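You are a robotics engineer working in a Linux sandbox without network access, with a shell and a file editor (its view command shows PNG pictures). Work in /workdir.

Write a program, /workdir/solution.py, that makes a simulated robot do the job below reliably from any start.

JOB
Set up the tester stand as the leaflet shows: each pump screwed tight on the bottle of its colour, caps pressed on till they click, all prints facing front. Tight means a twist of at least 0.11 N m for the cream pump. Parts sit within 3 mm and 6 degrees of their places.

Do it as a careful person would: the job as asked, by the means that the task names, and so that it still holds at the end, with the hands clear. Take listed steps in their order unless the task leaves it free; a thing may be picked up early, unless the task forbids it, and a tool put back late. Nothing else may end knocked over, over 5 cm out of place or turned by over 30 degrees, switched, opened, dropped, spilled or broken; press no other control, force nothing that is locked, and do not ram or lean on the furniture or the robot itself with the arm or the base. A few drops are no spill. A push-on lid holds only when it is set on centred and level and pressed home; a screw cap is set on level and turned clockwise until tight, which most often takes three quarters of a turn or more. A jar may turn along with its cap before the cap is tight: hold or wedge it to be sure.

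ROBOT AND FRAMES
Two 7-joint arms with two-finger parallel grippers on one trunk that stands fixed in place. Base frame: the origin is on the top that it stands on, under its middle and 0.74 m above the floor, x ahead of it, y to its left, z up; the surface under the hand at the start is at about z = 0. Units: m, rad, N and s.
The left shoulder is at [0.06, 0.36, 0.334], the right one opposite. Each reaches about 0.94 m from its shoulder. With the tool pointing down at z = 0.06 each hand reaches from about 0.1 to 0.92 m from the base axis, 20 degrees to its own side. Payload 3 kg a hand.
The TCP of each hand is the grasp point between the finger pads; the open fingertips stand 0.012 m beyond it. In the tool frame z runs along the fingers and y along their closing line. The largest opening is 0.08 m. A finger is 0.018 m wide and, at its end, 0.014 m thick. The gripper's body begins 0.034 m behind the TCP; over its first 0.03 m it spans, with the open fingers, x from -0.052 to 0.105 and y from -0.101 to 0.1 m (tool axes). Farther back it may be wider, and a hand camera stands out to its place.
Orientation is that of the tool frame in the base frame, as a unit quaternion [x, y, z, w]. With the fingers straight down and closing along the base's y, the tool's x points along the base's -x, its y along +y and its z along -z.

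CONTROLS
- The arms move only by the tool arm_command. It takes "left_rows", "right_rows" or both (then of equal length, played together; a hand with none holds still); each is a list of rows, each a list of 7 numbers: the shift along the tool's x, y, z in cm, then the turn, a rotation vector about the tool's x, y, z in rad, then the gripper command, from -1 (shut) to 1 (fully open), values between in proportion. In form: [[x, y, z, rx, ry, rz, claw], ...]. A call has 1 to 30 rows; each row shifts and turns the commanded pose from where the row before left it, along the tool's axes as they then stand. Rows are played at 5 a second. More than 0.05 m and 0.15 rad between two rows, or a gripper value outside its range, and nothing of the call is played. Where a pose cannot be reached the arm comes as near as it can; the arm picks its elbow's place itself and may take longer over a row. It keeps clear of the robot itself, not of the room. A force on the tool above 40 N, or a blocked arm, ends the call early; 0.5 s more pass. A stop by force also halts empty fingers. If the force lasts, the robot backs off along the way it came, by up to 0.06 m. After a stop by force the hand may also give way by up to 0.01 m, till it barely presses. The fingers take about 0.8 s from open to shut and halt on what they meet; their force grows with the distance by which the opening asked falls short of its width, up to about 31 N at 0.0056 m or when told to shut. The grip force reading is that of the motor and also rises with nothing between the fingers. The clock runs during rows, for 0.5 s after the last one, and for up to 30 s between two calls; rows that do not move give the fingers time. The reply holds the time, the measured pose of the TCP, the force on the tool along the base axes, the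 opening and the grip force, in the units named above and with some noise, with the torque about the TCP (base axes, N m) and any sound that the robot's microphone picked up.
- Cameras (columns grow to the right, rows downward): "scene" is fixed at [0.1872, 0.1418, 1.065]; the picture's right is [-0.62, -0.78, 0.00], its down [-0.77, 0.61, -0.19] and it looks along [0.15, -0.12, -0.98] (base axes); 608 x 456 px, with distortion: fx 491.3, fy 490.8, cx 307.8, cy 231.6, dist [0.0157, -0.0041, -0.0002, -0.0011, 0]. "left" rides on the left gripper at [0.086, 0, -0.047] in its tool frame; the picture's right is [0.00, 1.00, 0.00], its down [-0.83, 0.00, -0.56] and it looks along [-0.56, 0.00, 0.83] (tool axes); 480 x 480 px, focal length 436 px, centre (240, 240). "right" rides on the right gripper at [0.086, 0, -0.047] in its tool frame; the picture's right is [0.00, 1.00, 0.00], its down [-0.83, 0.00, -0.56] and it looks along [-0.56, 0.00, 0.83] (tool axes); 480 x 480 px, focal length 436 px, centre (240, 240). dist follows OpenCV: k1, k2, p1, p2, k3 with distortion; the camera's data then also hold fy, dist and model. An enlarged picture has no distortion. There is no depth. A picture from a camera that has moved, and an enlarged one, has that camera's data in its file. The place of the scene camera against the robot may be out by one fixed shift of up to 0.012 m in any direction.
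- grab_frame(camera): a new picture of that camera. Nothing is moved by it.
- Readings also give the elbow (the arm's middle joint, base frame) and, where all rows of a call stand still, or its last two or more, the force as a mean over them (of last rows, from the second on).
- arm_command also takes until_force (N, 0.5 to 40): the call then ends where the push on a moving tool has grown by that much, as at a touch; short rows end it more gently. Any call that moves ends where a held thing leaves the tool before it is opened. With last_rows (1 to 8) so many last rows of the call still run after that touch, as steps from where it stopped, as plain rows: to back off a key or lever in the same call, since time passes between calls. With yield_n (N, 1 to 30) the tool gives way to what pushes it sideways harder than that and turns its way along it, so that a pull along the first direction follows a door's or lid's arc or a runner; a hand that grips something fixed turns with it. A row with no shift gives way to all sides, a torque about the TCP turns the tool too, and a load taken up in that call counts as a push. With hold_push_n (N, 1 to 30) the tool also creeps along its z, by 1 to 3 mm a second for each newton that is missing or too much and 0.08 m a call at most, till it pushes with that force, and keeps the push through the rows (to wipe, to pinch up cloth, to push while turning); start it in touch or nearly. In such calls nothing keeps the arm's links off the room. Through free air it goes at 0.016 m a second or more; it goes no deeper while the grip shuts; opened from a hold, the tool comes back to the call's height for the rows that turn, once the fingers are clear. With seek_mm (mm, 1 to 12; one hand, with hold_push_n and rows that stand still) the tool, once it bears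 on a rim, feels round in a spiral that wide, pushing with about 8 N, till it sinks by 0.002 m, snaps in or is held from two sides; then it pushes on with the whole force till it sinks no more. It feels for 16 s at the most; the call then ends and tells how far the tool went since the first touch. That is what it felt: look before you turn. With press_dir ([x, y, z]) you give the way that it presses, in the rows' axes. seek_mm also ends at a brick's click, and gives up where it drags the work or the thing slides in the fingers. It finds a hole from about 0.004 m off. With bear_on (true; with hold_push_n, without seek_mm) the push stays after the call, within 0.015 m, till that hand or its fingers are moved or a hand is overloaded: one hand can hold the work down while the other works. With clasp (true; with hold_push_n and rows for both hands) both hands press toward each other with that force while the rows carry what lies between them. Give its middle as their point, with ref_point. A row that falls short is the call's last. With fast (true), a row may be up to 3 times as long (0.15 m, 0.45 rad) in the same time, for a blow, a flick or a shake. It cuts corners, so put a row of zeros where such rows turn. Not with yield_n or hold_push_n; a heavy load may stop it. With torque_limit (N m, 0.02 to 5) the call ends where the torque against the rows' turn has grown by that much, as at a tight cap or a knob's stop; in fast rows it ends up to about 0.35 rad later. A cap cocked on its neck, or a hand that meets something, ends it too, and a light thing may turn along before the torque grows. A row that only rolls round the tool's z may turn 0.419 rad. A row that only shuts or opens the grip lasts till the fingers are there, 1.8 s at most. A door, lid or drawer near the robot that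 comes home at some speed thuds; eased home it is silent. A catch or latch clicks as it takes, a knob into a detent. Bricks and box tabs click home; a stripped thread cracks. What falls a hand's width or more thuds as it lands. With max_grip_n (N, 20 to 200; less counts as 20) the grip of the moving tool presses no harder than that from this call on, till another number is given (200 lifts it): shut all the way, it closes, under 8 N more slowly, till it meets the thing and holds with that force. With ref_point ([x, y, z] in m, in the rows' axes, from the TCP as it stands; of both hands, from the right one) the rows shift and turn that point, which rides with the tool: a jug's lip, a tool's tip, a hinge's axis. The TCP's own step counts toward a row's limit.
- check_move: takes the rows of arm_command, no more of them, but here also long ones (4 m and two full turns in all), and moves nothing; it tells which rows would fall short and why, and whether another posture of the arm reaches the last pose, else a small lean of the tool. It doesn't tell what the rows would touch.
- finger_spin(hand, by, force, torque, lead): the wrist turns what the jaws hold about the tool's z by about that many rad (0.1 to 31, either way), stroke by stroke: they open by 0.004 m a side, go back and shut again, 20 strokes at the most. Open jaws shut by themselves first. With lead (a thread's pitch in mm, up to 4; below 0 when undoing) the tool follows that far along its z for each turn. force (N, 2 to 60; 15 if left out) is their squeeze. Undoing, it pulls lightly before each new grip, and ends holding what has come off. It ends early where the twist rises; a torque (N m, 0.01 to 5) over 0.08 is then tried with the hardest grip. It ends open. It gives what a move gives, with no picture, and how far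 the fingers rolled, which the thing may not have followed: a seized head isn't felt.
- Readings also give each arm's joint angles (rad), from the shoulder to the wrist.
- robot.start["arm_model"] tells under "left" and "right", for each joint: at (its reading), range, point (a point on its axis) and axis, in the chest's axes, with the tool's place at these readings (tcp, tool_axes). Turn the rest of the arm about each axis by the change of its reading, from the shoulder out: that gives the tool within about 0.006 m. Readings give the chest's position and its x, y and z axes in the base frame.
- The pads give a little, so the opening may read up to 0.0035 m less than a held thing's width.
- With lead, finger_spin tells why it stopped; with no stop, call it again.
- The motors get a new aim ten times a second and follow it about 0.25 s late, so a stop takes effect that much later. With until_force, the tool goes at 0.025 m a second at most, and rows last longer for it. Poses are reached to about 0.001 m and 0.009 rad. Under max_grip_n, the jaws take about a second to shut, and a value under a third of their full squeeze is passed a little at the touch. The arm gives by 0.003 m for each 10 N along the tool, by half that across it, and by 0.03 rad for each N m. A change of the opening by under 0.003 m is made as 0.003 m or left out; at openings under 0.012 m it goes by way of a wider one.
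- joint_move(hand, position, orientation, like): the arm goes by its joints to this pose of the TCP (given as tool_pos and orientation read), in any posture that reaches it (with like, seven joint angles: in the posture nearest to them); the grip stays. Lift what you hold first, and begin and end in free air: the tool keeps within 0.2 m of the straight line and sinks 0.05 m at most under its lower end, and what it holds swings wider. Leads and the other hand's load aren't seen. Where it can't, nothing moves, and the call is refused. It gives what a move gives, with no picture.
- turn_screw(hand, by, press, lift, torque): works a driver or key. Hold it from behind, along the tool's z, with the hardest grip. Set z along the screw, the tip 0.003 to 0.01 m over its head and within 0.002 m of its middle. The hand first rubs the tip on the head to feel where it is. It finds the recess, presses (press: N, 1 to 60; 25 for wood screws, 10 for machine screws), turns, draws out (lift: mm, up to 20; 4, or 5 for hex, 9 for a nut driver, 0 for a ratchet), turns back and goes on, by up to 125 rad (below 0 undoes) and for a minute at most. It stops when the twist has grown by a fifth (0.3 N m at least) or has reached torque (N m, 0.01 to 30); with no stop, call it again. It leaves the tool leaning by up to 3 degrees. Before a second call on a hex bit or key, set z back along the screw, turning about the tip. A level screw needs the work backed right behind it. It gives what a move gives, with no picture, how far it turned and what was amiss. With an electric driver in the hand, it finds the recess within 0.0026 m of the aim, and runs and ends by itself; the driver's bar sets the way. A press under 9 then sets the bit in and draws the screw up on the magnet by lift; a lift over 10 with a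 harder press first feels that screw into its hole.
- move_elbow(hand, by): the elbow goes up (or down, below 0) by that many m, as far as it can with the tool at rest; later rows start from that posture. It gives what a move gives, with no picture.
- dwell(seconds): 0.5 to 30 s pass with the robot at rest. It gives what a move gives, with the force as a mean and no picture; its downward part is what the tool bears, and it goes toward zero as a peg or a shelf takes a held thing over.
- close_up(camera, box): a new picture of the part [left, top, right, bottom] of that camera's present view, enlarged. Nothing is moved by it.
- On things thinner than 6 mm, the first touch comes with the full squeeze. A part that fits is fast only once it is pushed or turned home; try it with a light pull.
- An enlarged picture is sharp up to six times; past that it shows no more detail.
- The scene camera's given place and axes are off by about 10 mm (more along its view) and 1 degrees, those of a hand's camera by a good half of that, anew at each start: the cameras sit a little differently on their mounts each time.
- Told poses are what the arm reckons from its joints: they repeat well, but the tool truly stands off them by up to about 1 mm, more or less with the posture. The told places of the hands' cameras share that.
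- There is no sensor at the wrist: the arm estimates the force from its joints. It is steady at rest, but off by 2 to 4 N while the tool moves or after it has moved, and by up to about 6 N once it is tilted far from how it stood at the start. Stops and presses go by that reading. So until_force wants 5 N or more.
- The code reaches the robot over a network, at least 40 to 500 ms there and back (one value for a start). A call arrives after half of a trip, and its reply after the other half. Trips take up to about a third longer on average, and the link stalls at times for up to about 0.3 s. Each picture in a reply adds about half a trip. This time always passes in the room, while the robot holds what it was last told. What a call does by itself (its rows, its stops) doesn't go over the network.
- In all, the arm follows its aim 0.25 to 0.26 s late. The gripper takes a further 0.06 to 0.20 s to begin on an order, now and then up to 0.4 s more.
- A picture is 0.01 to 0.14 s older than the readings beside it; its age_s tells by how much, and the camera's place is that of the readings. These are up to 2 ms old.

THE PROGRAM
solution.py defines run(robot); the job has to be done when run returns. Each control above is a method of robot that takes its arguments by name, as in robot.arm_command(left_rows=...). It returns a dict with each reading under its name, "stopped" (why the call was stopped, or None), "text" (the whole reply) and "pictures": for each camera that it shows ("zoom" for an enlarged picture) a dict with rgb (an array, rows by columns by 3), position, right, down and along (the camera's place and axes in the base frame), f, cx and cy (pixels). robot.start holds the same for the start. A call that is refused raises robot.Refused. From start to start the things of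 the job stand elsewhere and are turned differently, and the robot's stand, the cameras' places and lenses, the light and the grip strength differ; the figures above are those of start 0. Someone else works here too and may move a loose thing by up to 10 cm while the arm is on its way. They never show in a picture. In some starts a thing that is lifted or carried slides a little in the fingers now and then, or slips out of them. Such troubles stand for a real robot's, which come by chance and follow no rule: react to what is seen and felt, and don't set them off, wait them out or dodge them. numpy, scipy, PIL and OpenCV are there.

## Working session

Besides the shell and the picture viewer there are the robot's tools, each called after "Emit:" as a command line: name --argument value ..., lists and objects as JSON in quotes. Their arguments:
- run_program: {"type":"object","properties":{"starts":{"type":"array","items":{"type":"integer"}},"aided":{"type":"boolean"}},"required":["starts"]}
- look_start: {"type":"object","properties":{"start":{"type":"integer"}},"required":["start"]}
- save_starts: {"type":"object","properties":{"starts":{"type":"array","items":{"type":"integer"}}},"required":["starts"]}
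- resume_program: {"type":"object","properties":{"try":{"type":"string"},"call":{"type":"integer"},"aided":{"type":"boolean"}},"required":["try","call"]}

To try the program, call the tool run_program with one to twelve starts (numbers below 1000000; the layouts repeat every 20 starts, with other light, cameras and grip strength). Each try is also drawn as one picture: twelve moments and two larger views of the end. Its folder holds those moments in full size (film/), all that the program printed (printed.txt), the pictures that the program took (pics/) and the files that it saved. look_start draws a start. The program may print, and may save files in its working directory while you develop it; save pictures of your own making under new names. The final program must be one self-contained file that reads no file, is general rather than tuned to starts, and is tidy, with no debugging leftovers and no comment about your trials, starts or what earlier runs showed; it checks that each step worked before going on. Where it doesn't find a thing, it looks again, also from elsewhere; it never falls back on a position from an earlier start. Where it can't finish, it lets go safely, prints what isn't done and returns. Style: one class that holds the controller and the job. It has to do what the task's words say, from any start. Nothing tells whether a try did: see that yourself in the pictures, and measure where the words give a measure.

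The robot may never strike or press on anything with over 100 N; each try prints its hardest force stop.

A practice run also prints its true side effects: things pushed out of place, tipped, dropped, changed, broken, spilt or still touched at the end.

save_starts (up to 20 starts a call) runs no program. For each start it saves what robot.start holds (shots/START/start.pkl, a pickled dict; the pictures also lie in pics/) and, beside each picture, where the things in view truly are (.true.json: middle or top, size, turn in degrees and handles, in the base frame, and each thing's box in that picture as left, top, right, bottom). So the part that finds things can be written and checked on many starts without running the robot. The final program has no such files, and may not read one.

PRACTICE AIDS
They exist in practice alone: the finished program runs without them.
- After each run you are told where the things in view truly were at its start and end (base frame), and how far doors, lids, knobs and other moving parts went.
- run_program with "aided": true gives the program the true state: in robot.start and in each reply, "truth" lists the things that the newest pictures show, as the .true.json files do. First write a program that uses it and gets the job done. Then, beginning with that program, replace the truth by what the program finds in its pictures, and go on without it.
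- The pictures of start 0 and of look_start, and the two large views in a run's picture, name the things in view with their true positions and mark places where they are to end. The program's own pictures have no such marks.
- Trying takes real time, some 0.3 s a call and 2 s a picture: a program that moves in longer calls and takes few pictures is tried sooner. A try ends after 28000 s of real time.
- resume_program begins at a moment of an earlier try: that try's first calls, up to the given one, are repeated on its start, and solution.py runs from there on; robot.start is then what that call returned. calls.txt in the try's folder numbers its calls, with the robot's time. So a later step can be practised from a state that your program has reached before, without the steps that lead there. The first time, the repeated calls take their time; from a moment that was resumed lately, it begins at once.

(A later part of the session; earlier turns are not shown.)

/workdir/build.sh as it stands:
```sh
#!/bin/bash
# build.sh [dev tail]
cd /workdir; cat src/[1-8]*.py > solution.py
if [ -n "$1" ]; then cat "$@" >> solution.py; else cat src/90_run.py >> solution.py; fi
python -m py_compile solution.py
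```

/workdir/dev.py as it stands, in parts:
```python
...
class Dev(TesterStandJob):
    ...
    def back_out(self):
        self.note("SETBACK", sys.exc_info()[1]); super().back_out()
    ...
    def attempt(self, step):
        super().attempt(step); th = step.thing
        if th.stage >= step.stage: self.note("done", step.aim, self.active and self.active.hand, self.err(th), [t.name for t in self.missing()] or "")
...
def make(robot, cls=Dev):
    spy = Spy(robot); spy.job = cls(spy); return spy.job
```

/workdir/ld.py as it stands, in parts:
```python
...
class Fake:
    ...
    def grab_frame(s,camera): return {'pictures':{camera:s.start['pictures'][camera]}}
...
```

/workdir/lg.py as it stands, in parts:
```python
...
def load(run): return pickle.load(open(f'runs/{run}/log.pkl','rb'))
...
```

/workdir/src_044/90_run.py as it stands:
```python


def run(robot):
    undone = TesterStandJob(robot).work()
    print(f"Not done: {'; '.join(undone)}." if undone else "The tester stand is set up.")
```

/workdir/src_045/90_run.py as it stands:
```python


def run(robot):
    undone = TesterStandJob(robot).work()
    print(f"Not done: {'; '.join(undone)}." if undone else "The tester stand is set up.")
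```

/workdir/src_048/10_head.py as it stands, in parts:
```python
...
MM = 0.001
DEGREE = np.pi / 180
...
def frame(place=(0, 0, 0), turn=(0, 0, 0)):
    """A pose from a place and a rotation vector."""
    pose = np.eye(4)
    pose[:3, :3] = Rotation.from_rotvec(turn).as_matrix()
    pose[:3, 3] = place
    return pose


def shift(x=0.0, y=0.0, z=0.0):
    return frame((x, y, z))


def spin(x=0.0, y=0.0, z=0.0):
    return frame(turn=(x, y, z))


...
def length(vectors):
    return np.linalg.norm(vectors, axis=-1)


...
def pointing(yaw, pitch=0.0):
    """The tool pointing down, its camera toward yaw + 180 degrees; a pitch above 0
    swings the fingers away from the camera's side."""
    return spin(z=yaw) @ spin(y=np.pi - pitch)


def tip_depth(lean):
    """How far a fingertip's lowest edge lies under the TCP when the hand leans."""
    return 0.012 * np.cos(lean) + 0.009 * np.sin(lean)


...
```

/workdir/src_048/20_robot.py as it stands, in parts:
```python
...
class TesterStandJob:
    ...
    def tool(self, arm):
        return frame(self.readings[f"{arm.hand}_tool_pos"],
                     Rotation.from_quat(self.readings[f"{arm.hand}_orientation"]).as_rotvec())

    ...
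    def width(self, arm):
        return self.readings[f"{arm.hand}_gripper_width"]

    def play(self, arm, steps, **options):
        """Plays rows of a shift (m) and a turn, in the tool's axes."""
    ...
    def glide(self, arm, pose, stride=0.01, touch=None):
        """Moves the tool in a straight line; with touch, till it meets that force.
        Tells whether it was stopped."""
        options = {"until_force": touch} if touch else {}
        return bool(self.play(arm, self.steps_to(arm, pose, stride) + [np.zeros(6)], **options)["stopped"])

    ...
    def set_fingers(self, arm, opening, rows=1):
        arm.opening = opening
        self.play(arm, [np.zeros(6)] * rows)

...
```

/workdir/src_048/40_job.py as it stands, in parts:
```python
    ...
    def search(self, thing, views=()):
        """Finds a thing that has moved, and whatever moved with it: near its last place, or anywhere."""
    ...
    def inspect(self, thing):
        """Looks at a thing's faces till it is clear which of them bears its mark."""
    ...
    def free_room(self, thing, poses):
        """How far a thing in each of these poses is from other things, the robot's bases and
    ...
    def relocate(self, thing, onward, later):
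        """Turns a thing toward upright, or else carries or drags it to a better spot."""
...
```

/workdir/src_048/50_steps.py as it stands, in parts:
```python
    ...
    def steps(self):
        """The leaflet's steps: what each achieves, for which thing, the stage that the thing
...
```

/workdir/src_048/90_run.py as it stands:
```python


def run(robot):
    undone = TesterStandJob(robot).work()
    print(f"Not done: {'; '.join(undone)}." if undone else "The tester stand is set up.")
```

```bash
cd /workdir && head -3 runs/036_start2114/trials.txt; grep -E " -?1[67]\.[0-9]" runs/036_start2114/trials.txt; tail -3 runs/037_start2114/trials.txt; cat > t118.py <<'E'
from ld import *
import os
rows=[]
for run in sorted(glob.glob('runs/0*/log.pkl')):
    name=run.split('/')[1]
    if int(name[:3])<20: continue
    try: d=pickle.load(open(run,'rb'))
    except Exception: continue
    log=d['log']
    for i,e in enumerate(log[:-2]):
        try: load=e['state']['arms'][e['cam']][0]
        except KeyError: continue
        if not(e['by'].startswith('measure_load') and load and load.startswith('cap')): continue
        k=next((k for k in (i+1,i+2) if log[k]['cam']==e['cam']),None)
        if k is None or not log[k]['by'].startswith(('let_go','ease_off')): continue
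        def rel(e):
            h=e['cam']; T=frame(e['readings'][f'{h}_tool_pos'],Rotation.from_quat(e['readings'][f'{h}_orientation']).as_rotvec())
            c=[t for t in e['truth'] if t['name']=='dust cap']
            if not c: return None
            t=min(c,key=lambda t:length(T[:3,3]-t['centre'])); return T,t,(np.array(t['centre'])-T[:3,3])@T[:3,:3]/MM
        a,b=rel(e),rel(log[k])
        if not a or not b: continue
        T,t,dd=a; ya=np.arctan2(T[1,1],T[0,1])/DEGREE
        rows.append((name,i,e['cam'],np.arcsin(T[2,0])/DEGREE,(t['yaw']-ya)%360,t['tilt'],e['readings'][f"{e['cam']}_gripper_width"]/MM,e['readings'][f"{e['cam']}_grasp_force"],*dd,b[2][1],b[1]['tilt']))
pickle.dump(rows,open('t118.pkl','wb'))
print(len(rows))
for r in rows:
    if abs(r[-2])>3.5: print(*r[:3],np.round(r[3:],1))
r=np.array([x[3:] for x in rows]); print(np.unique(np.round(r[:,0]/7.5)*7.5,return_counts=True))
for lo in range(0,30,2):
    m=((r[:,1]%30)//2==lo//2); print(lo,m.sum(),np.median(r[m,3]).round(2),end='; ')
E
OMP_NUM_THREADS=1 timeout 560 python t118.py
```

```text
0 full w 26.2 26.2 F 42 d [ 0.4 -0.4  4.8] tilt 0 rel 255
1 pos w 27.0 27.0 F 12 d [ 0.1 -0.1  5.1] tilt 0 rel 266
2 high w 26.2 26.2 F 42 d [ 0.2 -0.1 13. ] tilt 0 rel 272
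84 aside w 26.2 26.2 F 42 d [-5.  16.7  4.5] tilt 6 rel 259
85 full w 26.2 26.2 F 42 d [-4.8 17.2  5.8] tilt 2 rel 259
93 0 full want 253 w 26.2 26.2 d [-0.   0.1  4.9] tilt 0 rel 14
94 0 high want 250 w 25.8 25.8 d [ 0.3 -0.3 11.4] tilt 0 rel 10
95 0 deep want 252 w 26.2 26.2 d [-1.3 -0.2 -1. ] tilt 0 rel 12
156
034_start2110 92 left [  0.8 305.2   1.   26.6  42.8  -2.4   0.3   5.6 -15.8   3. ]
034_start2114 94 left [ -0.1  35.1   0.   26.6  42.2   0.1   0.1   6.  -82.8   0. ]
049_start2178 85 right [  0.2 268.4   1.   26.7  36.1  -0.1   0.1   6.2   5.5   3. ]
(array([-67.5, -52.5, -45. , -22.5, -15. ,  -0. ,  15. ]), array([  1,   1,   5,   2,  13, 123,  11]))
0 8 26.95; 2 11 26.9; 4 7 26.9; 6 7 26.8; 8 8 26.7; 10 8 26.5; 12 6 26.2; 14 21 26.2; 16 13 26.4; 18 22 26.5; 20 9 26.6; 22 11 26.9; 24 9 26.9; 26 9 26.9; 28 7 26.9; 
```

```bash
cd /workdir && grep -h "take cap" runs/042_start2140/notes.txt runs/044_start2161/notes.txt | cut -c1-120; cat > r_cling2.py <<'E'
MODES = (("full", 0, 0.0, 200), ("lean", 22, 0.0, 200), ("soft", 0, 0.0, 20), ("pos", 0, 0.024, 200))
COUNT = 480
def run(robot):
    j = make(robot); rng = np.random.default_rng(int(abs(robot.start["pictures"]["scene"]["position"][0]) * 1e6))
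    Z = np.zeros(6); stats = {}
    try:
        j.attempt(j.steps()[0])
        th = max((t for t in j.things.values() if t.kind == "cap" and t.pose is not None), key=lambda t: j.free_room(t, t.pose[None])[0])
        for _ in range(4):
            try:
                j.inspect(th); j.relocate(th, None, {}); break
            except Setback as e:
                j.back_out()
        arm = j.active; h = arm.hand; home = j.tool(arm)
        home = shift(*home[:3, 3]) @ pointing(np.arctan2(home[1, 1], home[0, 1]) - np.pi / 2)
        def cap():
            truth = robot.grab_frame(camera=h)["truth"]; j.log.clear(); j.calls.clear()
            t = min((t for t in truth if t["name"] == "dust cap"), key=lambda t: length(np.array(t["centre"]) - j.tool(arm)[:3, 3]))
            return np.array(t["centre"]), t["tilt"], t["yaw"]
        j.set_fingers(arm, 0.045); c = cap(); spot = c[0][:2].copy()
        for k in range(COUNT):
            mode, lean, opening, force = MODES[k // 10 % len(MODES)]
            pose = spin(z=rng.uniform(-12, 12) * DEGREE) @ home @ spin(y=-lean * DEGREE); pose[:2, 3] = c[0][:2]
            pose[2, 3] = 0.02 + tip_depth(lean * DEGREE) - tip_depth(0)
            pose = pose @ shift(*rng.normal(0, 0.0004, 2))
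            j.glide(arm, pose)
            if k % 10 == 0: j.glide(arm, pose)
            arm.opening = opening; j.play(arm, [Z], max_grip_n=force); w0 = j.width(arm)
            row = lambda v: np.append(np.array(v) @ pose[:3, :3], [0, 0, 0])
            j.play(arm, [row((0, 0, 0.004)), row((*(spot - c[0][:2]), 0)), row((0, 0, -0.002)), row((0, 0, -0.003))])
            w, at, F = j.width(arm), j.tool(arm), j.readings[f"{h}_grasp_force"]
            for again in range(9):
                j.set_fingers(arm, 0.045)
                c = cap(); d = (c[0] - at[:3, 3]) @ at[:3, :3]
                rel = (c[2] - np.arctan2(at[1, 1], at[0, 1]) / DEGREE) % 30
                print(k, again, mode, f"w {w0 / MM:.1f} {w / MM:.1f} F {F} d {(d / MM).round(1)} tilt {c[1]} rel {rel:.0f}", file=open("trials.txt", "a"))
                if abs(d[1]) < 0.005: break
                arm.opening = 0.0; j.play(arm, [Z], max_grip_n=200)
                if again > 2: j.play(arm, [np.array([0, 0, -0.002, 0, 0.1, 0]), np.array([0, 0, 0, 0, 0.1, 0]), Z, np.array([0, 0, 0, 0, -0.1, 0]), np.array([0, 0, 0.002, 0, -0.1, 0])])
            stats.setdefault(mode, []).append(again)
            if c[1] > 20 or length(d[:2]) > 0.03 or again == 8: print("ended", c, d); break
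    except Exception as e:
        print("EXC", repr(e))
    print({m: (len(s), [a for a in s if a]) for m, s in stats.items()})
E
./build.sh dev.py r_cling2.py
```

```text
[339 677s p67]    take cap 1 left up [0. 0. 1.] grasp [ 0.  0. 20.] [ 0.  0. -1.] cost 1.7 top 0.135 votes [  0.  -15.6]
[395 760s p77]    take cap 2 left up [0. 0. 1.] grasp [ 0.  0. 20.] [ 0.  0. -1.] cost 1.5 top 0.135 votes [  0.  -12.6]
[441 827s p84]    take cap 3 left up [ 0. -0.  1.] grasp [ 0.  0. 22.] [ 0.26  0.   -0.97] cost 1.4 top 0.135 votes [  0
[363 814s p67]    take cap 1 right up [0. 0. 1.] grasp [ 0.  0. 22.] [-0.26  0.   -0.97] cost 1.6 top 0.135 votes [  0. 
[412 932s p75]    take cap 2 right up [ 0. -0.  1.] grasp [ 0.  0. 20.] [ 0.  0. -1.] cost 2.2 top 0.135 votes [  0. -13
[470 1032s p80]    take cap 3 right up [ 0. -0.  1.] grasp [ 0.  0. 22.] [-0.26  0.   -0.97] cost 1.6 top 0.135 votes [ 
[481 1083s p84]    take cap 3 right up [0. 0. 1.] grasp [ 0.  0. 22.] [ 0.26  0.   -0.97] cost 1.4 top 0.135 votes [ 0. 
```

Emit:
run_program --starts '[2174,2176,2177,2178,2114,2110,2140,2161]' --aided true

```text
start 2174: the program ran to its end; ended at 297 s after 206 calls; force stops 1, the hardest at 40 N; side effects: ts cover2 is still touched; picture: runs/054_start2174/film.png
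truly, at the start (base frame, m): hand cream bottle middle [0.362, 0.34, 0.048], turned -80.0 degrees; hand cream bottle middle [0.193, 0.108, 0.048], turned -46.0 degrees; poster card middle [0.552, 0.27, 0.098], turned -84.0 degrees; price block middle [0.17, -0.117, 0.013], turned 90.0 degrees; cream pump middle [0.491, -0.315, 0.064], turned -121.0 degrees; dust cap middle [0.384, -0.302, 0.015], turned 72.0 degrees; cream pump middle [0.548, -0.221, 0.064], turned -121.0 degrees; dust cap middle [0.341, -0.191, 0.015], turned -79.0 degrees; cream pump middle [0.52, -0.268, 0.064], turned -121.0 degrees; dust cap middle [0.318, -0.339, 0.015], turned -81.0 degrees; leaflet middle [0.684, 0.0, 0.273], turned -90.0 degrees; pump rack middle [0.52, -0.268, 0.037], turned -121.0 degrees; card rest middle [0.554, 0.27, 0.016], turned -84.0 degrees
truly, at the end (base frame, m): hand cream bottle middle [0.362, 0.34, 0.048], turned -80.0 degrees; hand cream bottle middle [0.411, 0.523, 0.048], turned -138.0 degrees; poster card middle [0.552, 0.27, 0.098], turned -84.0 degrees; cream pump middle [0.491, -0.315, 0.064], turned -121.0 degrees; dust cap middle [0.384, -0.302, 0.015], turned 72.0 degrees; cream pump middle [0.548, -0.221, 0.064], turned -121.0 degrees; dust cap middle [0.341, -0.191, 0.015], turned -79.0 degrees; cream pump middle [0.52, -0.268, 0.064], turned -121.0 degrees; dust cap middle [0.28, -0.249, 0.015], turned -101.0 degrees; pump rack middle [0.52, -0.268, 0.037], turned -121.0 degrees
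[71 149s]    set_down cap 3 [ 0.2797 -0.2499 -0.    ] [0. 0. 1.]
[182 295s] STOP arm_command stopped in row 4 (left hand): the force on the tool passed its limit at 40 N (the readings are from after the stop); the commanded
EXC Setback('a hand met something hard')
{'full': (10, []), 'lean': (10, []), 'soft': (3, [])}

start 2176: the program ran to its end; ended at 827 s after 688 calls; force stops 0; side effects: ts cover2 is still touched; picture: runs/054_start2176/film.png
truly, at the start (base frame, m): hand cream bottle middle [0.335, 0.219, 0.048], turned -81.0 degrees; hand cream bottle middle [0.423, 0.322, 0.048], turned -2.0 degrees; hand cream bottle middle [0.289, 0.092, 0.048], turned -20.0 degrees; poster card middle [0.498, 0.175, 0.098], turned -60.0 degrees; price block middle [0.102, 0.116, 0.013], turned -67.0 degrees; cream pump middle [0.481, -0.379, 0.064], turned -121.0 degrees; dust cap middle [0.2, -0.317, 0.015], turned -67.0 degrees; cream pump middle [0.538, -0.285, 0.064], turned -121.0 degrees; dust cap middle [0.392, -0.427, 0.015], turned -89.0 degrees; cream pump middle [0.509, -0.332, 0.064], turned -121.0 degrees; dust cap middle [0.365, -0.493, 0.015], turned 84.0 degrees; leaflet middle [0.683, -0.062, 0.273], turned -90.0 degrees; pump rack middle [0.509, -0.332, 0.037], turned -121.0 degrees; card rest middle [0.498, 0.175, 0.016], turned -60.0 degrees
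truly, at the end (base frame, m): hand cream bottle middle [0.335, 0.219, 0.048], turned -81.0 degrees; hand cream bottle middle [0.423, 0.322, 0.048], turned -2.0 degrees; hand cream bottle middle [0.289, 0.092, 0.048], turned -20.0 degrees; poster card middle [0.498, 0.175, 0.098], turned -60.0 degrees; price block middle [0.102, 0.116, 0.013], turned -67.0 degrees; cream pump middle [0.481, -0.379, 0.064], turned -121.0 degrees; dust cap middle [0.2, -0.317, 0.015], turned -67.0 degrees; cream pump middle [0.538, -0.285, 0.064], turned -121.0 degrees; dust cap middle [0.392, -0.427, 0.015], turned -89.0 degrees; cream pump middle [0.509, -0.332, 0.064], turned -121.0 degrees; dust cap middle [0.38, -0.599, 0.015], turned 34.0 degrees; pump rack middle [0.509, -0.332, 0.037], turned -121.0 degrees
[63 128s]    set_down cap 2 [ 0.3801 -0.6001  0.    ] [-0. -0.  1.]
ended (array([ 0.388, -0.595,  0.015]), 2, 34.0) [0.0007 0.0087 0.006 ]
{'full': (30, []), 'lean': (30, []), 'soft': (30, []), 'pos': (24, [8])}

start 2177: the program ran to its end; ended at 2864 s after 2524 calls; force stops 0; side effects: none; picture: runs/054_start2177/film.png
truly, at the start (base frame, m): hand cream bottle middle [0.414, 0.201, 0.048], turned -28.0 degrees; hand cream bottle middle [0.407, 0.34, 0.048], turned -79.0 degrees; hand cream bottle middle [0.347, 0.095, 0.048], turned 21.0 degrees; poster card middle [0.521, 0.092, 0.098], turned -96.0 degrees; price block middle [0.162, 0.134, 0.013], turned -170.0 degrees; cream pump middle [0.387, -0.402, 0.064], turned -123.0 degrees; dust cap middle [0.198, -0.227, 0.015], turned -124.0 degrees; cream pump middle [0.447, -0.309, 0.064], turned -123.0 degrees; dust cap middle [0.28, -0.371, 0.015], turned -115.0 degrees;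 cream pump middle [0.417, -0.356, 0.064], turned -123.0 degrees; dust cap middle [0.305, -0.511, 0.015], turned -121.0 degrees; leaflet middle [0.687, -0.059, 0.273], turned -90.0 degrees; card rest middle [0.521, 0.092, 0.016], turned -96.0 degrees; pump rack middle [0.417, -0.356, 0.037], turned -123.0 degrees
truly, at the end (base frame, m): hand cream bottle middle [0.414, 0.201, 0.048], turned -28.0 degrees; hand cream bottle middle [0.407, 0.34, 0.048], turned -79.0 degrees; hand cream bottle middle [0.347, 0.095, 0.048], turned 21.0 degrees; poster card middle [0.521, 0.092, 0.098], turned -96.0 degrees; price block middle [0.162, 0.134, 0.013], turned -170.0 degrees; cream pump middle [0.387, -0.402, 0.064], turned -123.0 degrees; dust cap middle [0.198, -0.227, 0.015], turned -124.0 degrees; cream pump middle [0.447, -0.309, 0.064], turned -123.0 degrees; dust cap middle [0.28, -0.371, 0.015], turned -115.0 degrees; cream pump middle [0.417, -0.356, 0.064], turned -123.0 degrees; dust cap middle [0.38, -0.6, 0.015], turned -121.0 degrees; pump rack middle [0.417, -0.356, 0.037], turned -123.0 degrees
[64 130s]    set_down cap 2 [ 0.3792 -0.6006 -0.    ] [-0.  0.  1.]
{'full': (120, []), 'lean': (120, []), 'soft': (120, []), 'pos': (120, [])}

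start 2178: the program ran to its end; ended at 197 s after 122 calls; force stops 1, the hardest at 40 N; side effects: ts cover1 is still touched; picture: runs/054_start2178/film.png
truly, at the start (base frame, m): hand cream bottle middle [0.196, 0.038, 0.048], turned -87.0 degrees; hand cream bottle middle [0.33, 0.129, 0.048], turned 173.0 degrees; hand cream bottle middle [0.272, 0.014, 0.048], turned -39.0 degrees; poster card middle [0.456, 0.061, 0.098], turned -57.0 degrees; price block middle [0.245, -0.137, 0.013], turned 105.0 degrees; cream pump middle [0.53, -0.515, 0.064], turned -69.0 degrees; dust cap middle [0.336, -0.419, 0.015], turned -101.0 degrees; cream pump middle [0.491, -0.413, 0.064], turned -69.0 degrees; dust cap middle [0.338, -0.552, 0.015], turned -76.0 degrees; cream pump middle [0.51, -0.464, 0.064], turned -69.0 degrees; dust cap middle [0.238, -0.578, 0.015], turned -82.0 degrees; leaflet middle [0.684, -0.2, 0.273], turned -90.0 degrees; card rest middle [0.456, 0.061, 0.016], turned -57.0 degrees; pump rack middle [0.51, -0.464, 0.037], turned -69.0 degrees
truly, at the end (base frame, m): hand cream bottle middle [0.196, 0.038, 0.048], turned -87.0 degrees; hand cream bottle middle [0.33, 0.129, 0.048], turned 173.0 degrees; hand cream bottle middle [0.272, 0.014, 0.048], turned -39.0 degrees; price block middle [0.245, -0.137, 0.013], turned 105.0 degrees; cream pump middle [0.53, -0.515, 0.064], turned -69.0 degrees; dust cap middle [0.336, -0.419, 0.015], turned -101.0 degrees; cream pump middle [0.491, -0.413, 0.064], turned -69.0 degrees; dust cap middle [0.38, -0.549, 0.015], turned -41.0 degrees; cream pump middle [0.51, -0.464, 0.064], turned -69.0 degrees; dust cap middle [0.238, -0.578, 0.015], turned -82.0 degrees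; pump rack middle [0.51, -0.464, 0.037], turned -69.0 degrees
[62 130s]    set_down cap 1 [ 0.38   -0.5502 -0.    ] [ 0. -0.  1.]
[110 195s] STOP arm_command stopped in row 5 (right hand): the force on the tool passed its limit at 40 N (the readings are from after the stop); the commande
EXC Setback('a hand met something hard')
{'full': (3, [])}

start 2114: the program ran to its end; ended at 288 s after 157 calls; force stops 1, the hardest at 44 N; side effects: none; picture: runs/054_start2114/film.png
truly, at the start (base frame, m): hand cream bottle middle [0.362, 0.34, 0.048], turned -80.0 degrees; hand cream bottle middle [0.411, 0.523, 0.048], turned -138.0 degrees; hand cream bottle middle [0.193, 0.108, 0.048], turned -46.0 degrees; poster card middle [0.552, 0.27, 0.098], turned -84.0 degrees; price block middle [0.17, -0.117, 0.013], turned 90.0 degrees; cream pump middle [0.491, -0.315, 0.064], turned -121.0 degrees; dust cap middle [0.384, -0.302, 0.015], turned 72.0 degrees; cream pump middle [0.548, -0.221, 0.064], turned -121.0 degrees; dust cap middle [0.341, -0.191, 0.015], turned -79.0 degrees; cream pump middle [0.52, -0.268, 0.064], turned -121.0 degrees; dust cap middle [0.318, -0.339, 0.015], turned -81.0 degrees; leaflet middle [0.684, 0.0, 0.273], turned -90.0 degrees; pump rack middle [0.52, -0.268, 0.037], turned -121.0 degrees; card rest middle [0.554, 0.27, 0.016], turned -84.0 degrees
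truly, at the end (base frame, m): hand cream bottle middle [0.411, 0.523, 0.048], turned -138.0 degrees; hand cream bottle middle [0.193, 0.108, 0.048], turned -46.0 degrees; poster card middle [0.552, 0.27, 0.098], turned -84.0 degrees; price block middle [0.17, -0.117, 0.013], turned 90.0 degrees; cream pump middle [0.491, -0.315, 0.064], turned -121.0 degrees; dust cap middle [0.384, -0.302, 0.015], turned 72.0 degrees; cream pump middle [0.548, -0.221, 0.064], turned -121.0 degrees; dust cap middle [0.341, -0.191, 0.015], turned -79.0 degrees; cream pump middle [0.52, -0.268, 0.064], turned -121.0 degrees; dust cap middle [0.427, -0.202, 0.015], turned -167.0 degrees; pump rack middle [0.52, -0.268, 0.037], turned -121.0 degrees; leaflet middle [0.684, 0.0, 0.273], turned -90.0 degrees
[67 163s]    set_down cap 2 [ 0.4296 -0.1994  0.    ] [-0. -0.  1.]
[142 285s] STOP arm_command stopped in row 4 (left hand): the force on the tool passed its limit at 44 N (the readings are from after the stop); the commanded
EXC Setback('a hand met something hard')
{'full': (10, []), 'lean': (4, [])}

start 2110: the program ran to its end; ended at 398 s after 283 calls; force stops 0; side effects: ts cover2 is still touched; picture: runs/054_start2110/film.png
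truly, at the start (base frame, m): hand cream bottle middle [0.281, 0.424, 0.048], turned -59.0 degrees; hand cream bottle middle [0.206, 0.507, 0.048], turned 95.0 degrees; hand cream bottle middle [0.314, 0.357, 0.048], turned -84.0 degrees; poster card middle [0.436, 0.374, 0.098], turned -123.0 degrees; price block middle [0.475, 0.159, 0.013], turned -89.0 degrees; cream pump middle [0.553, -0.186, 0.064], turned -55.0 degrees; dust cap middle [0.275, -0.089, 0.015], turned -97.0 degrees; cream pump middle [0.49, -0.096, 0.064], turned -55.0 degrees; dust cap middle [0.22, -0.209, 0.015], turned -47.0 degrees; cream pump middle [0.522, -0.141, 0.064], turned -55.0 degrees; dust cap middle [0.3, -0.235, 0.015], turned -118.0 degrees; leaflet middle [0.681, 0.102, 0.273], turned -90.0 degrees; pump rack middle [0.522, -0.141, 0.037], turned -55.0 degrees; card rest middle [0.436, 0.374, 0.016], turned -123.0 degrees
truly, at the end (base frame, m): poster card middle [0.436, 0.374, 0.098], turned -123.0 degrees; cream pump middle [0.553, -0.186, 0.064], turned -55.0 degrees; dust cap middle [0.275, -0.089, 0.015], turned -97.0 degrees; dust cap middle [0.22, -0.209, 0.015], turned -47.0 degrees; cream pump middle [0.522, -0.141, 0.064], turned -55.0 degrees; dust cap middle [0.381, -0.2, 0.015], turned -98.0 degrees; pump rack middle [0.522, -0.141, 0.037], turned -55.0 degrees
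[65 141s]    set_down cap 2 [ 0.379  -0.1997 -0.    ] [-0.  0.  1.]
ended (array([ 0.374, -0.204,  0.016]), 5, -98.0) [-0.     -0.0072  0.0043]
{'full': (10, []), 'lean': (10, []), 'soft': (10, [1]), 'pos': (3, [8])}

start 2140: the program ran to its end; ended at 176 s after 112 calls; force stops 0; side effects: ts cover1 is still touched; picture: runs/054_start2140/film.png
truly, at the start (base frame, m): hand cream bottle middle [0.435, 0.359, 0.048], turned -31.0 degrees; hand cream bottle middle [0.445, 0.474, 0.048], turned -103.0 degrees; hand cream bottle middle [0.31, 0.375, 0.048], turned -45.0 degrees; poster card middle [0.547, 0.353, 0.098], turned -96.0 degrees; price block middle [0.153, 0.182, 0.013], turned -5.0 degrees; cream pump middle [0.462, -0.121, 0.064], turned -111.0 degrees; dust cap middle [0.177, -0.104, 0.015], turned -109.0 degrees; cream pump middle [0.5, -0.018, 0.064], turned -111.0 degrees; dust cap middle [0.269, -0.129, 0.015], turned -70.0 degrees; cream pump middle [0.481, -0.07, 0.064], turned -111.0 degrees; dust cap middle [0.251, -0.294, 0.015], turned -144.0 degrees; pump rack middle [0.481, -0.07, 0.037], turned -111.0 degrees; leaflet middle [0.684, 0.1, 0.273], turned -90.0 degrees; card rest middle [0.547, 0.353, 0.016], turned -96.0 degrees
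truly, at the end (base frame, m): hand cream bottle middle [0.435, 0.359, 0.048], turned -31.0 degrees; hand cream bottle middle [0.445, 0.474, 0.048], turned -103.0 degrees; hand cream bottle middle [0.31, 0.375, 0.048], turned -45.0 degrees; poster card middle [0.547, 0.353, 0.098], turned -96.0 degrees; price block middle [0.153, 0.182, 0.013], turned -5.0 degrees; dust cap middle [0.177, -0.104, 0.015], turned -109.0 degrees; dust cap middle [0.382, -0.248, 0.015], turned -69.0 degrees; dust cap middle [0.251, -0.294, 0.015], turned -144.0 degrees
[62 124s]    set_down cap 1 [ 0.3805 -0.2497  0.    ] [0. 0. 1.]
ended (array([ 0.376, -0.252,  0.016]), 5, -69.0) [ 0.0016 -0.0078  0.0043]
{'full': (1, [8])}

start 2161: the program ran to its end; ended at 229 s after 145 calls; force stops 1, the hardest at 40 N; side effects: ts cover2 is still touched; picture: runs/054_start2161/film.png
truly, at the start (base frame, m): hand cream bottle middle [0.248, 0.05, 0.048], turned -46.0 degrees; hand cream bottle middle [0.22, 0.168, 0.048], turned -124.0 degrees; hand cream bottle middle [0.32, 0.057, 0.048], turned -74.0 degrees; poster card middle [0.478, 0.057, 0.098], turned -122.0 degrees; price block middle [0.3, -0.382, 0.013], turned 6.0 degrees; cream pump middle [0.552, -0.479, 0.064], turned -71.0 degrees; dust cap middle [0.366, -0.499, 0.015], turned -60.0 degrees; cream pump middle [0.516, -0.375, 0.064], turned -71.0 degrees; dust cap middle [0.339, -0.556, 0.015], turned -98.0 degrees; cream pump middle [0.534, -0.427, 0.064], turned -71.0 degrees; dust cap middle [0.267, -0.619, 0.015], turned 138.0 degrees; leaflet middle [0.684, -0.2, 0.273], turned -90.0 degrees; pump rack middle [0.534, -0.427, 0.037], turned -71.0 degrees; card rest middle [0.478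, 0.057, 0.016], turned -122.0 degrees
truly, at the end (base frame, m): hand cream bottle middle [0.248, 0.05, 0.048], turned -46.0 degrees; hand cream bottle middle [0.32, 0.057, 0.048], turned -74.0 degrees; poster card middle [0.478, 0.057, 0.098], turned -122.0 degrees; price block middle [0.3, -0.382, 0.013], turned 6.0 degrees; cream pump middle [0.552, -0.479, 0.064], turned -71.0 degrees; dust cap middle [0.366, -0.499, 0.015], turned -60.0 degrees; cream pump middle [0.516, -0.375, 0.064], turned -71.0 degrees; dust cap middle [0.339, -0.556, 0.015], turned -98.0 degrees; cream pump middle [0.534, -0.427, 0.064], turned -71.0 degrees; dust cap middle [0.178, -0.649, 0.016], turned 116.0 degrees; pump rack middle [0.534, -0.427, 0.037], turned -71.0 degrees
[65 136s]    set_down cap 2 [ 0.1787 -0.6501 -0.    ] [ 0. -0.  1.]
[130 227s] STOP arm_command stopped in row 5 (right hand): the force on the tool passed its limit at 40 N (the readings are from after the stop); the commande
EXC Setback('a hand met something hard')
{'full': (9, [])}
```

```bash
cd /workdir && sed -i 's/^MODES = .*/MODES = (("p15", 15, 0.0, 200), ("m15", -15, 0.0, 200), ("p22", 22, 0.0, 200))/; s/row((0, 0, -0.003))\])/row((0, 0, -0.002))])/; s/^COUNT = .*/COUNT = 420/' r_cling2.py && ./build.sh dev.py r_cling2.py; for r in 2176 2110 2140; do grep -E "^[0-9]+ [1-2] " runs/054_start$r/trials.txt; done
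```

```text
113 1 pos w 27.0 27.0 F 17.2 d [-0.1  8.1  6. ] tilt 2 rel 1
113 2 pos w 27.0 27.0 F 17.2 d [-0.1  8.1  6. ] tilt 2 rel 1
23 1 soft w 26.6 26.6 F 17.0 d [0.2 1.6 5.2] tilt 0 rel 12
32 1 pos w 26.6 26.6 F 17.1 d [-0.9 -7.6  4.3] tilt 5 rel 27
32 2 pos w 26.6 26.6 F 17.1 d [-0.9 -7.6  4.3] tilt 5 rel 27
0 1 full w 26.5 26.5 F 31.7 d [ 0.7 -8.3  4.3] tilt 5 rel 21
0 2 full w 26.5 26.5 F 31.7 d [ 0.7 -8.3  4.3] tilt 5 rel 21
```

Emit:
run_program --starts '[2174,2176,2178,2110,2140]' --aided true

```text
start 2174: the program ran to its end; ended at 2400 s after 2226 calls; force stops 0; side effects: none; picture: runs/055_start2174/film.png
truly, at the start (base frame, m): hand cream bottle middle [0.362, 0.34, 0.048], turned -80.0 degrees; hand cream bottle middle [0.193, 0.108, 0.048], turned -46.0 degrees; poster card middle [0.552, 0.27, 0.098], turned -84.0 degrees; price block middle [0.17, -0.117, 0.013], turned 90.0 degrees; cream pump middle [0.491, -0.315, 0.064], turned -121.0 degrees; dust cap middle [0.384, -0.302, 0.015], turned 72.0 degrees; cream pump middle [0.548, -0.221, 0.064], turned -121.0 degrees; dust cap middle [0.341, -0.191, 0.015], turned -79.0 degrees; cream pump middle [0.52, -0.268, 0.064], turned -121.0 degrees; dust cap middle [0.318, -0.339, 0.015], turned -81.0 degrees; leaflet middle [0.684, 0.0, 0.273], turned -90.0 degrees; pump rack middle [0.52, -0.268, 0.037], turned -121.0 degrees; card rest middle [0.554, 0.27, 0.016], turned -84.0 degrees
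truly, at the end (base frame, m): hand cream bottle middle [0.362, 0.34, 0.048], turned -80.0 degrees; hand cream bottle middle [0.411, 0.523, 0.048], turned -138.0 degrees; poster card middle [0.552, 0.27, 0.098], turned -84.0 degrees; cream pump middle [0.491, -0.315, 0.064], turned -121.0 degrees; dust cap middle [0.384, -0.302, 0.015], turned 72.0 degrees; cream pump middle [0.548, -0.221, 0.064], turned -121.0 degrees; dust cap middle [0.341, -0.191, 0.015], turned -79.0 degrees; cream pump middle [0.52, -0.268, 0.064], turned -121.0 degrees; dust cap middle [0.28, -0.252, 0.015], turned -82.0 degrees; pump rack middle [0.52, -0.268, 0.037], turned -121.0 degrees
[68 146s]    set_down cap 3 [ 0.2804 -0.2501 -0.    ] [-0. -0.  1.]
{'p15': (140, []), 'm15': (140, []), 'p22': (140, [])}

start 2176: the program ran to its end; ended at 2445 s after 2223 calls; force stops 0; side effects: none; picture: runs/055_start2176/film.png
truly, at the start (base frame, m): hand cream bottle middle [0.335, 0.219, 0.048], turned -81.0 degrees; hand cream bottle middle [0.423, 0.322, 0.048], turned -2.0 degrees; hand cream bottle middle [0.289, 0.092, 0.048], turned -20.0 degrees; poster card middle [0.498, 0.175, 0.098], turned -60.0 degrees; price block middle [0.102, 0.116, 0.013], turned -67.0 degrees; cream pump middle [0.481, -0.379, 0.064], turned -121.0 degrees; dust cap middle [0.2, -0.317, 0.015], turned -67.0 degrees; cream pump middle [0.538, -0.285, 0.064], turned -121.0 degrees; dust cap middle [0.392, -0.427, 0.015], turned -89.0 degrees; cream pump middle [0.509, -0.332, 0.064], turned -121.0 degrees; dust cap middle [0.365, -0.493, 0.015], turned 84.0 degrees; leaflet middle [0.683, -0.062, 0.273], turned -90.0 degrees; pump rack middle [0.509, -0.332, 0.037],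 turned -121.0 degrees; card rest middle [0.498, 0.175, 0.016], turned -60.0 degrees
truly, at the end (base frame, m): hand cream bottle middle [0.335, 0.219, 0.048], turned -81.0 degrees; hand cream bottle middle [0.423, 0.322, 0.048], turned -2.0 degrees; hand cream bottle middle [0.289, 0.092, 0.048], turned -20.0 degrees; poster card middle [0.498, 0.175, 0.098], turned -60.0 degrees; price block middle [0.102, 0.116, 0.013], turned -67.0 degrees; cream pump middle [0.481, -0.379, 0.064], turned -121.0 degrees; dust cap middle [0.2, -0.317, 0.015], turned -67.0 degrees; cream pump middle [0.538, -0.285, 0.064], turned -121.0 degrees; dust cap middle [0.392, -0.427, 0.015], turned -89.0 degrees; cream pump middle [0.509, -0.332, 0.064], turned -121.0 degrees; dust cap middle [0.33, -0.55, 0.015], turned 71.0 degrees; pump rack middle [0.509, -0.332, 0.037], turned -121.0 degrees
[69 170s]    set_down cap 1 [ 0.3296 -0.5502  0.    ] [-0. -0.  1.]
{'p15': (140, []), 'm15': (140, []), 'p22': (140, [])}

start 2178: the program ran to its end; ended at 1938 s after 1783 calls; force stops 1, the hardest at 40 N; side effects: ts cover2 is still touched; picture: runs/055_start2178/film.png
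truly, at the start (base frame, m): hand cream bottle middle [0.196, 0.038, 0.048], turned -87.0 degrees; hand cream bottle middle [0.33, 0.129, 0.048], turned 173.0 degrees; hand cream bottle middle [0.272, 0.014, 0.048], turned -39.0 degrees; poster card middle [0.456, 0.061, 0.098], turned -57.0 degrees; price block middle [0.245, -0.137, 0.013], turned 105.0 degrees; cream pump middle [0.53, -0.515, 0.064], turned -69.0 degrees; dust cap middle [0.336, -0.419, 0.015], turned -101.0 degrees; cream pump middle [0.491, -0.413, 0.064], turned -69.0 degrees; dust cap middle [0.338, -0.552, 0.015], turned -76.0 degrees; cream pump middle [0.51, -0.464, 0.064], turned -69.0 degrees; dust cap middle [0.238, -0.578, 0.015], turned -82.0 degrees; leaflet middle [0.684, -0.2, 0.273], turned -90.0 degrees; card rest middle [0.456, 0.061, 0.016], turned -57.0 degrees; pump rack middle [0.51, -0.464, 0.037], turned -69.0 degrees
truly, at the end (base frame, m): hand cream bottle middle [0.196, 0.038, 0.048], turned -87.0 degrees; hand cream bottle middle [0.33, 0.129, 0.048], turned 173.0 degrees; hand cream bottle middle [0.272, 0.014, 0.048], turned -39.0 degrees; price block middle [0.245, -0.137, 0.013], turned 105.0 degrees; cream pump middle [0.53, -0.515, 0.064], turned -69.0 degrees; dust cap middle [0.336, -0.419, 0.015], turned -101.0 degrees; cream pump middle [0.491, -0.413, 0.064], turned -69.0 degrees; dust cap middle [0.338, -0.552, 0.015], turned -76.0 degrees; cream pump middle [0.51, -0.464, 0.064], turned -69.0 degrees; dust cap middle [0.231, -0.651, 0.015], turned -75.0 degrees; pump rack middle [0.51, -0.464, 0.037], turned -69.0 degrees
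[60 120s]    set_down cap 3 [ 0.2296 -0.65    0.    ] [ 0. -0.  1.]
[1447 1937s] STOP arm_command stopped in row 1 (right hand): the force on the tool passed its limit at 40 N (the readings are from after the stop); the commande
EXC Setback('a hand met something hard')
{'p15': (115, []), 'm15': (110, []), 'p22': (110, [])}

start 2110: the program ran to its end; ended at 2582 s after 2220 calls; force stops 0; side effects: none; picture: runs/055_start2110/film.png
truly, at the start (base frame, m): hand cream bottle middle [0.281, 0.424, 0.048], turned -59.0 degrees; hand cream bottle middle [0.206, 0.507, 0.048], turned 95.0 degrees; hand cream bottle middle [0.314, 0.357, 0.048], turned -84.0 degrees; poster card middle [0.436, 0.374, 0.098], turned -123.0 degrees; price block middle [0.475, 0.159, 0.013], turned -89.0 degrees; cream pump middle [0.553, -0.186, 0.064], turned -55.0 degrees; dust cap middle [0.275, -0.089, 0.015], turned -97.0 degrees; cream pump middle [0.49, -0.096, 0.064], turned -55.0 degrees; dust cap middle [0.22, -0.209, 0.015], turned -47.0 degrees; cream pump middle [0.522, -0.141, 0.064], turned -55.0 degrees; dust cap middle [0.3, -0.235, 0.015], turned -118.0 degrees; leaflet middle [0.681, 0.102, 0.273], turned -90.0 degrees; pump rack middle [0.522, -0.141, 0.037], turned -55.0 degrees; card rest middle [0.436, 0.374, 0.016], turned -123.0 degrees
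truly, at the end (base frame, m): poster card middle [0.436, 0.374, 0.098], turned -123.0 degrees; cream pump middle [0.553, -0.186, 0.064], turned -55.0 degrees; cream pump middle [0.49, -0.096, 0.064], turned -55.0 degrees; dust cap middle [0.22, -0.209, 0.015], turned -47.0 degrees; cream pump middle [0.522, -0.141, 0.064], turned -55.0 degrees; dust cap middle [0.381, -0.201, 0.015], turned -104.0 degrees; pump rack middle [0.522, -0.141, 0.037], turned -55.0 degrees
[64 141s]    set_down cap 3 [ 0.3793 -0.1999 -0.    ] [-0.  0.  1.]
{'p15': (140, []), 'm15': (140, []), 'p22': (140, [])}

start 2140: the program ran to its end; ended at 2216 s after 2217 calls; force stops 0; side effects: none; picture: runs/055_start2140/film.png
truly, at the start (base frame, m): hand cream bottle middle [0.435, 0.359, 0.048], turned -31.0 degrees; hand cream bottle middle [0.445, 0.474, 0.048], turned -103.0 degrees; hand cream bottle middle [0.31, 0.375, 0.048], turned -45.0 degrees; poster card middle [0.547, 0.353, 0.098], turned -96.0 degrees; price block middle [0.153, 0.182, 0.013], turned -5.0 degrees; cream pump middle [0.462, -0.121, 0.064], turned -111.0 degrees; dust cap middle [0.177, -0.104, 0.015], turned -109.0 degrees; cream pump middle [0.5, -0.018, 0.064], turned -111.0 degrees; dust cap middle [0.269, -0.129, 0.015], turned -70.0 degrees; cream pump middle [0.481, -0.07, 0.064], turned -111.0 degrees; dust cap middle [0.251, -0.294, 0.015], turned -144.0 degrees; pump rack middle [0.481, -0.07, 0.037], turned -111.0 degrees; leaflet middle [0.684, 0.1, 0.273], turned -90.0 degrees; card rest middle [0.547, 0.353, 0.016], turned -96.0 degrees
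truly, at the end (base frame, m): hand cream bottle middle [0.435, 0.359, 0.048], turned -31.0 degrees; hand cream bottle middle [0.445, 0.474, 0.048], turned -103.0 degrees; poster card middle [0.547, 0.353, 0.098], turned -96.0 degrees; price block middle [0.153, 0.182, 0.013], turned -5.0 degrees; dust cap middle [0.177, -0.104, 0.015], turned -109.0 degrees; dust cap middle [0.381, -0.251, 0.015], turned -71.0 degrees; dust cap middle [0.251, -0.294, 0.015], turned -144.0 degrees
[63 126s]    set_down cap 1 [ 0.3804 -0.2497  0.    ] [-0.  0.  1.]
{'p15': (140, []), 'm15': (140, []), 'p22': (140, [])}
```

```bash
cd /workdir && tail -7 runs/055_start2178/moves.txt | cut -c1-170; tail -2 runs/055_start2178/trials.txt; python - <<'E'
import glob,re,numpy as np
for f in sorted(glob.glob('/workdir/runs/055*/moves.txt')):
    F=[(np.abs(eval(re.search(r'F (\[.*?\])',l).group(1))).max(),l) for l in open(f)]
    print(f[-24:],len(F),sorted((round(a) for a,l in F),reverse=True)[:12])
E
```

```text
1441 1931s p0 r arm_c set_fingers<run<<module><_run_code<_run_modul [0.2304, -0.6519, 0.0219] F [-0.3, -0.1, 0.9] w 0.0449  
1442 1932s p0 r arm_c glide<run<<module><_run_code<_run_module_as_m [0.2293, -0.6501, 0.022] F [-0.2, -1.2, 1.2] w 0.0449  
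1443 1933s p0 r arm_c run<<module><_run_code<_run_module_as_main [0.2293, -0.6501, 0.022] F [-0.3, -1.1, 1.2] w 0.0269  
1444 1934s p0 r arm_c run<<module><_run_code<_run_module_as_main [0.2293, -0.6501, 0.022] F [-0.2, -1.1, 2.1] w 0.0269  
1445 1936s p0 r arm_c set_fingers<run<<module><_run_code<_run_modul [0.2293, -0.6501, 0.0219] F [-0.2, -1.2, 1.9] w 0.0449  
1446 1937s p0 r arm_c glide<run<<module><_run_code<_run_module_as_m [0.2299, -0.6512, 0.0218] F [0.0, 0.1, 1.0] w 0.0449  
1447 1938s p0 r arm_c run<<module><_run_code<_run_module_as_main [0.23, -0.651, 0.022] F [-0.2, 0.3, 1.3] w 0.0265 stopped in row 1 (right hand): the force on the tool pa
333 0 p15 w 26.9 26.9 F 35.4 d [2.8 0.2 6.5] tilt 0 rel 12
334 0 p15 w 26.9 26.9 F 35.9 d [0.7 0.4 7. ] tilt 0 rel 24
/055_start2110/moves.txt 1774 [5, 5, 4, 4, 4, 4, 4, 4, 4, 4, 4, 4]
/055_start2140/moves.txt 1771 [4, 4, 3, 3, 3, 3, 3, 3, 3, 3, 3, 3]
/055_start2174/moves.txt 1780 [7, 4, 4, 4, 4, 4, 4, 4, 4, 3, 3, 3]
/055_start2176/moves.txt 1773 [5, 5, 5, 5, 4, 4, 4, 4, 4, 4, 4, 4]
/055_start2178/moves.txt 1422 [5, 4, 4, 4, 4, 4, 4, 3, 3, 3, 3, 3]
```

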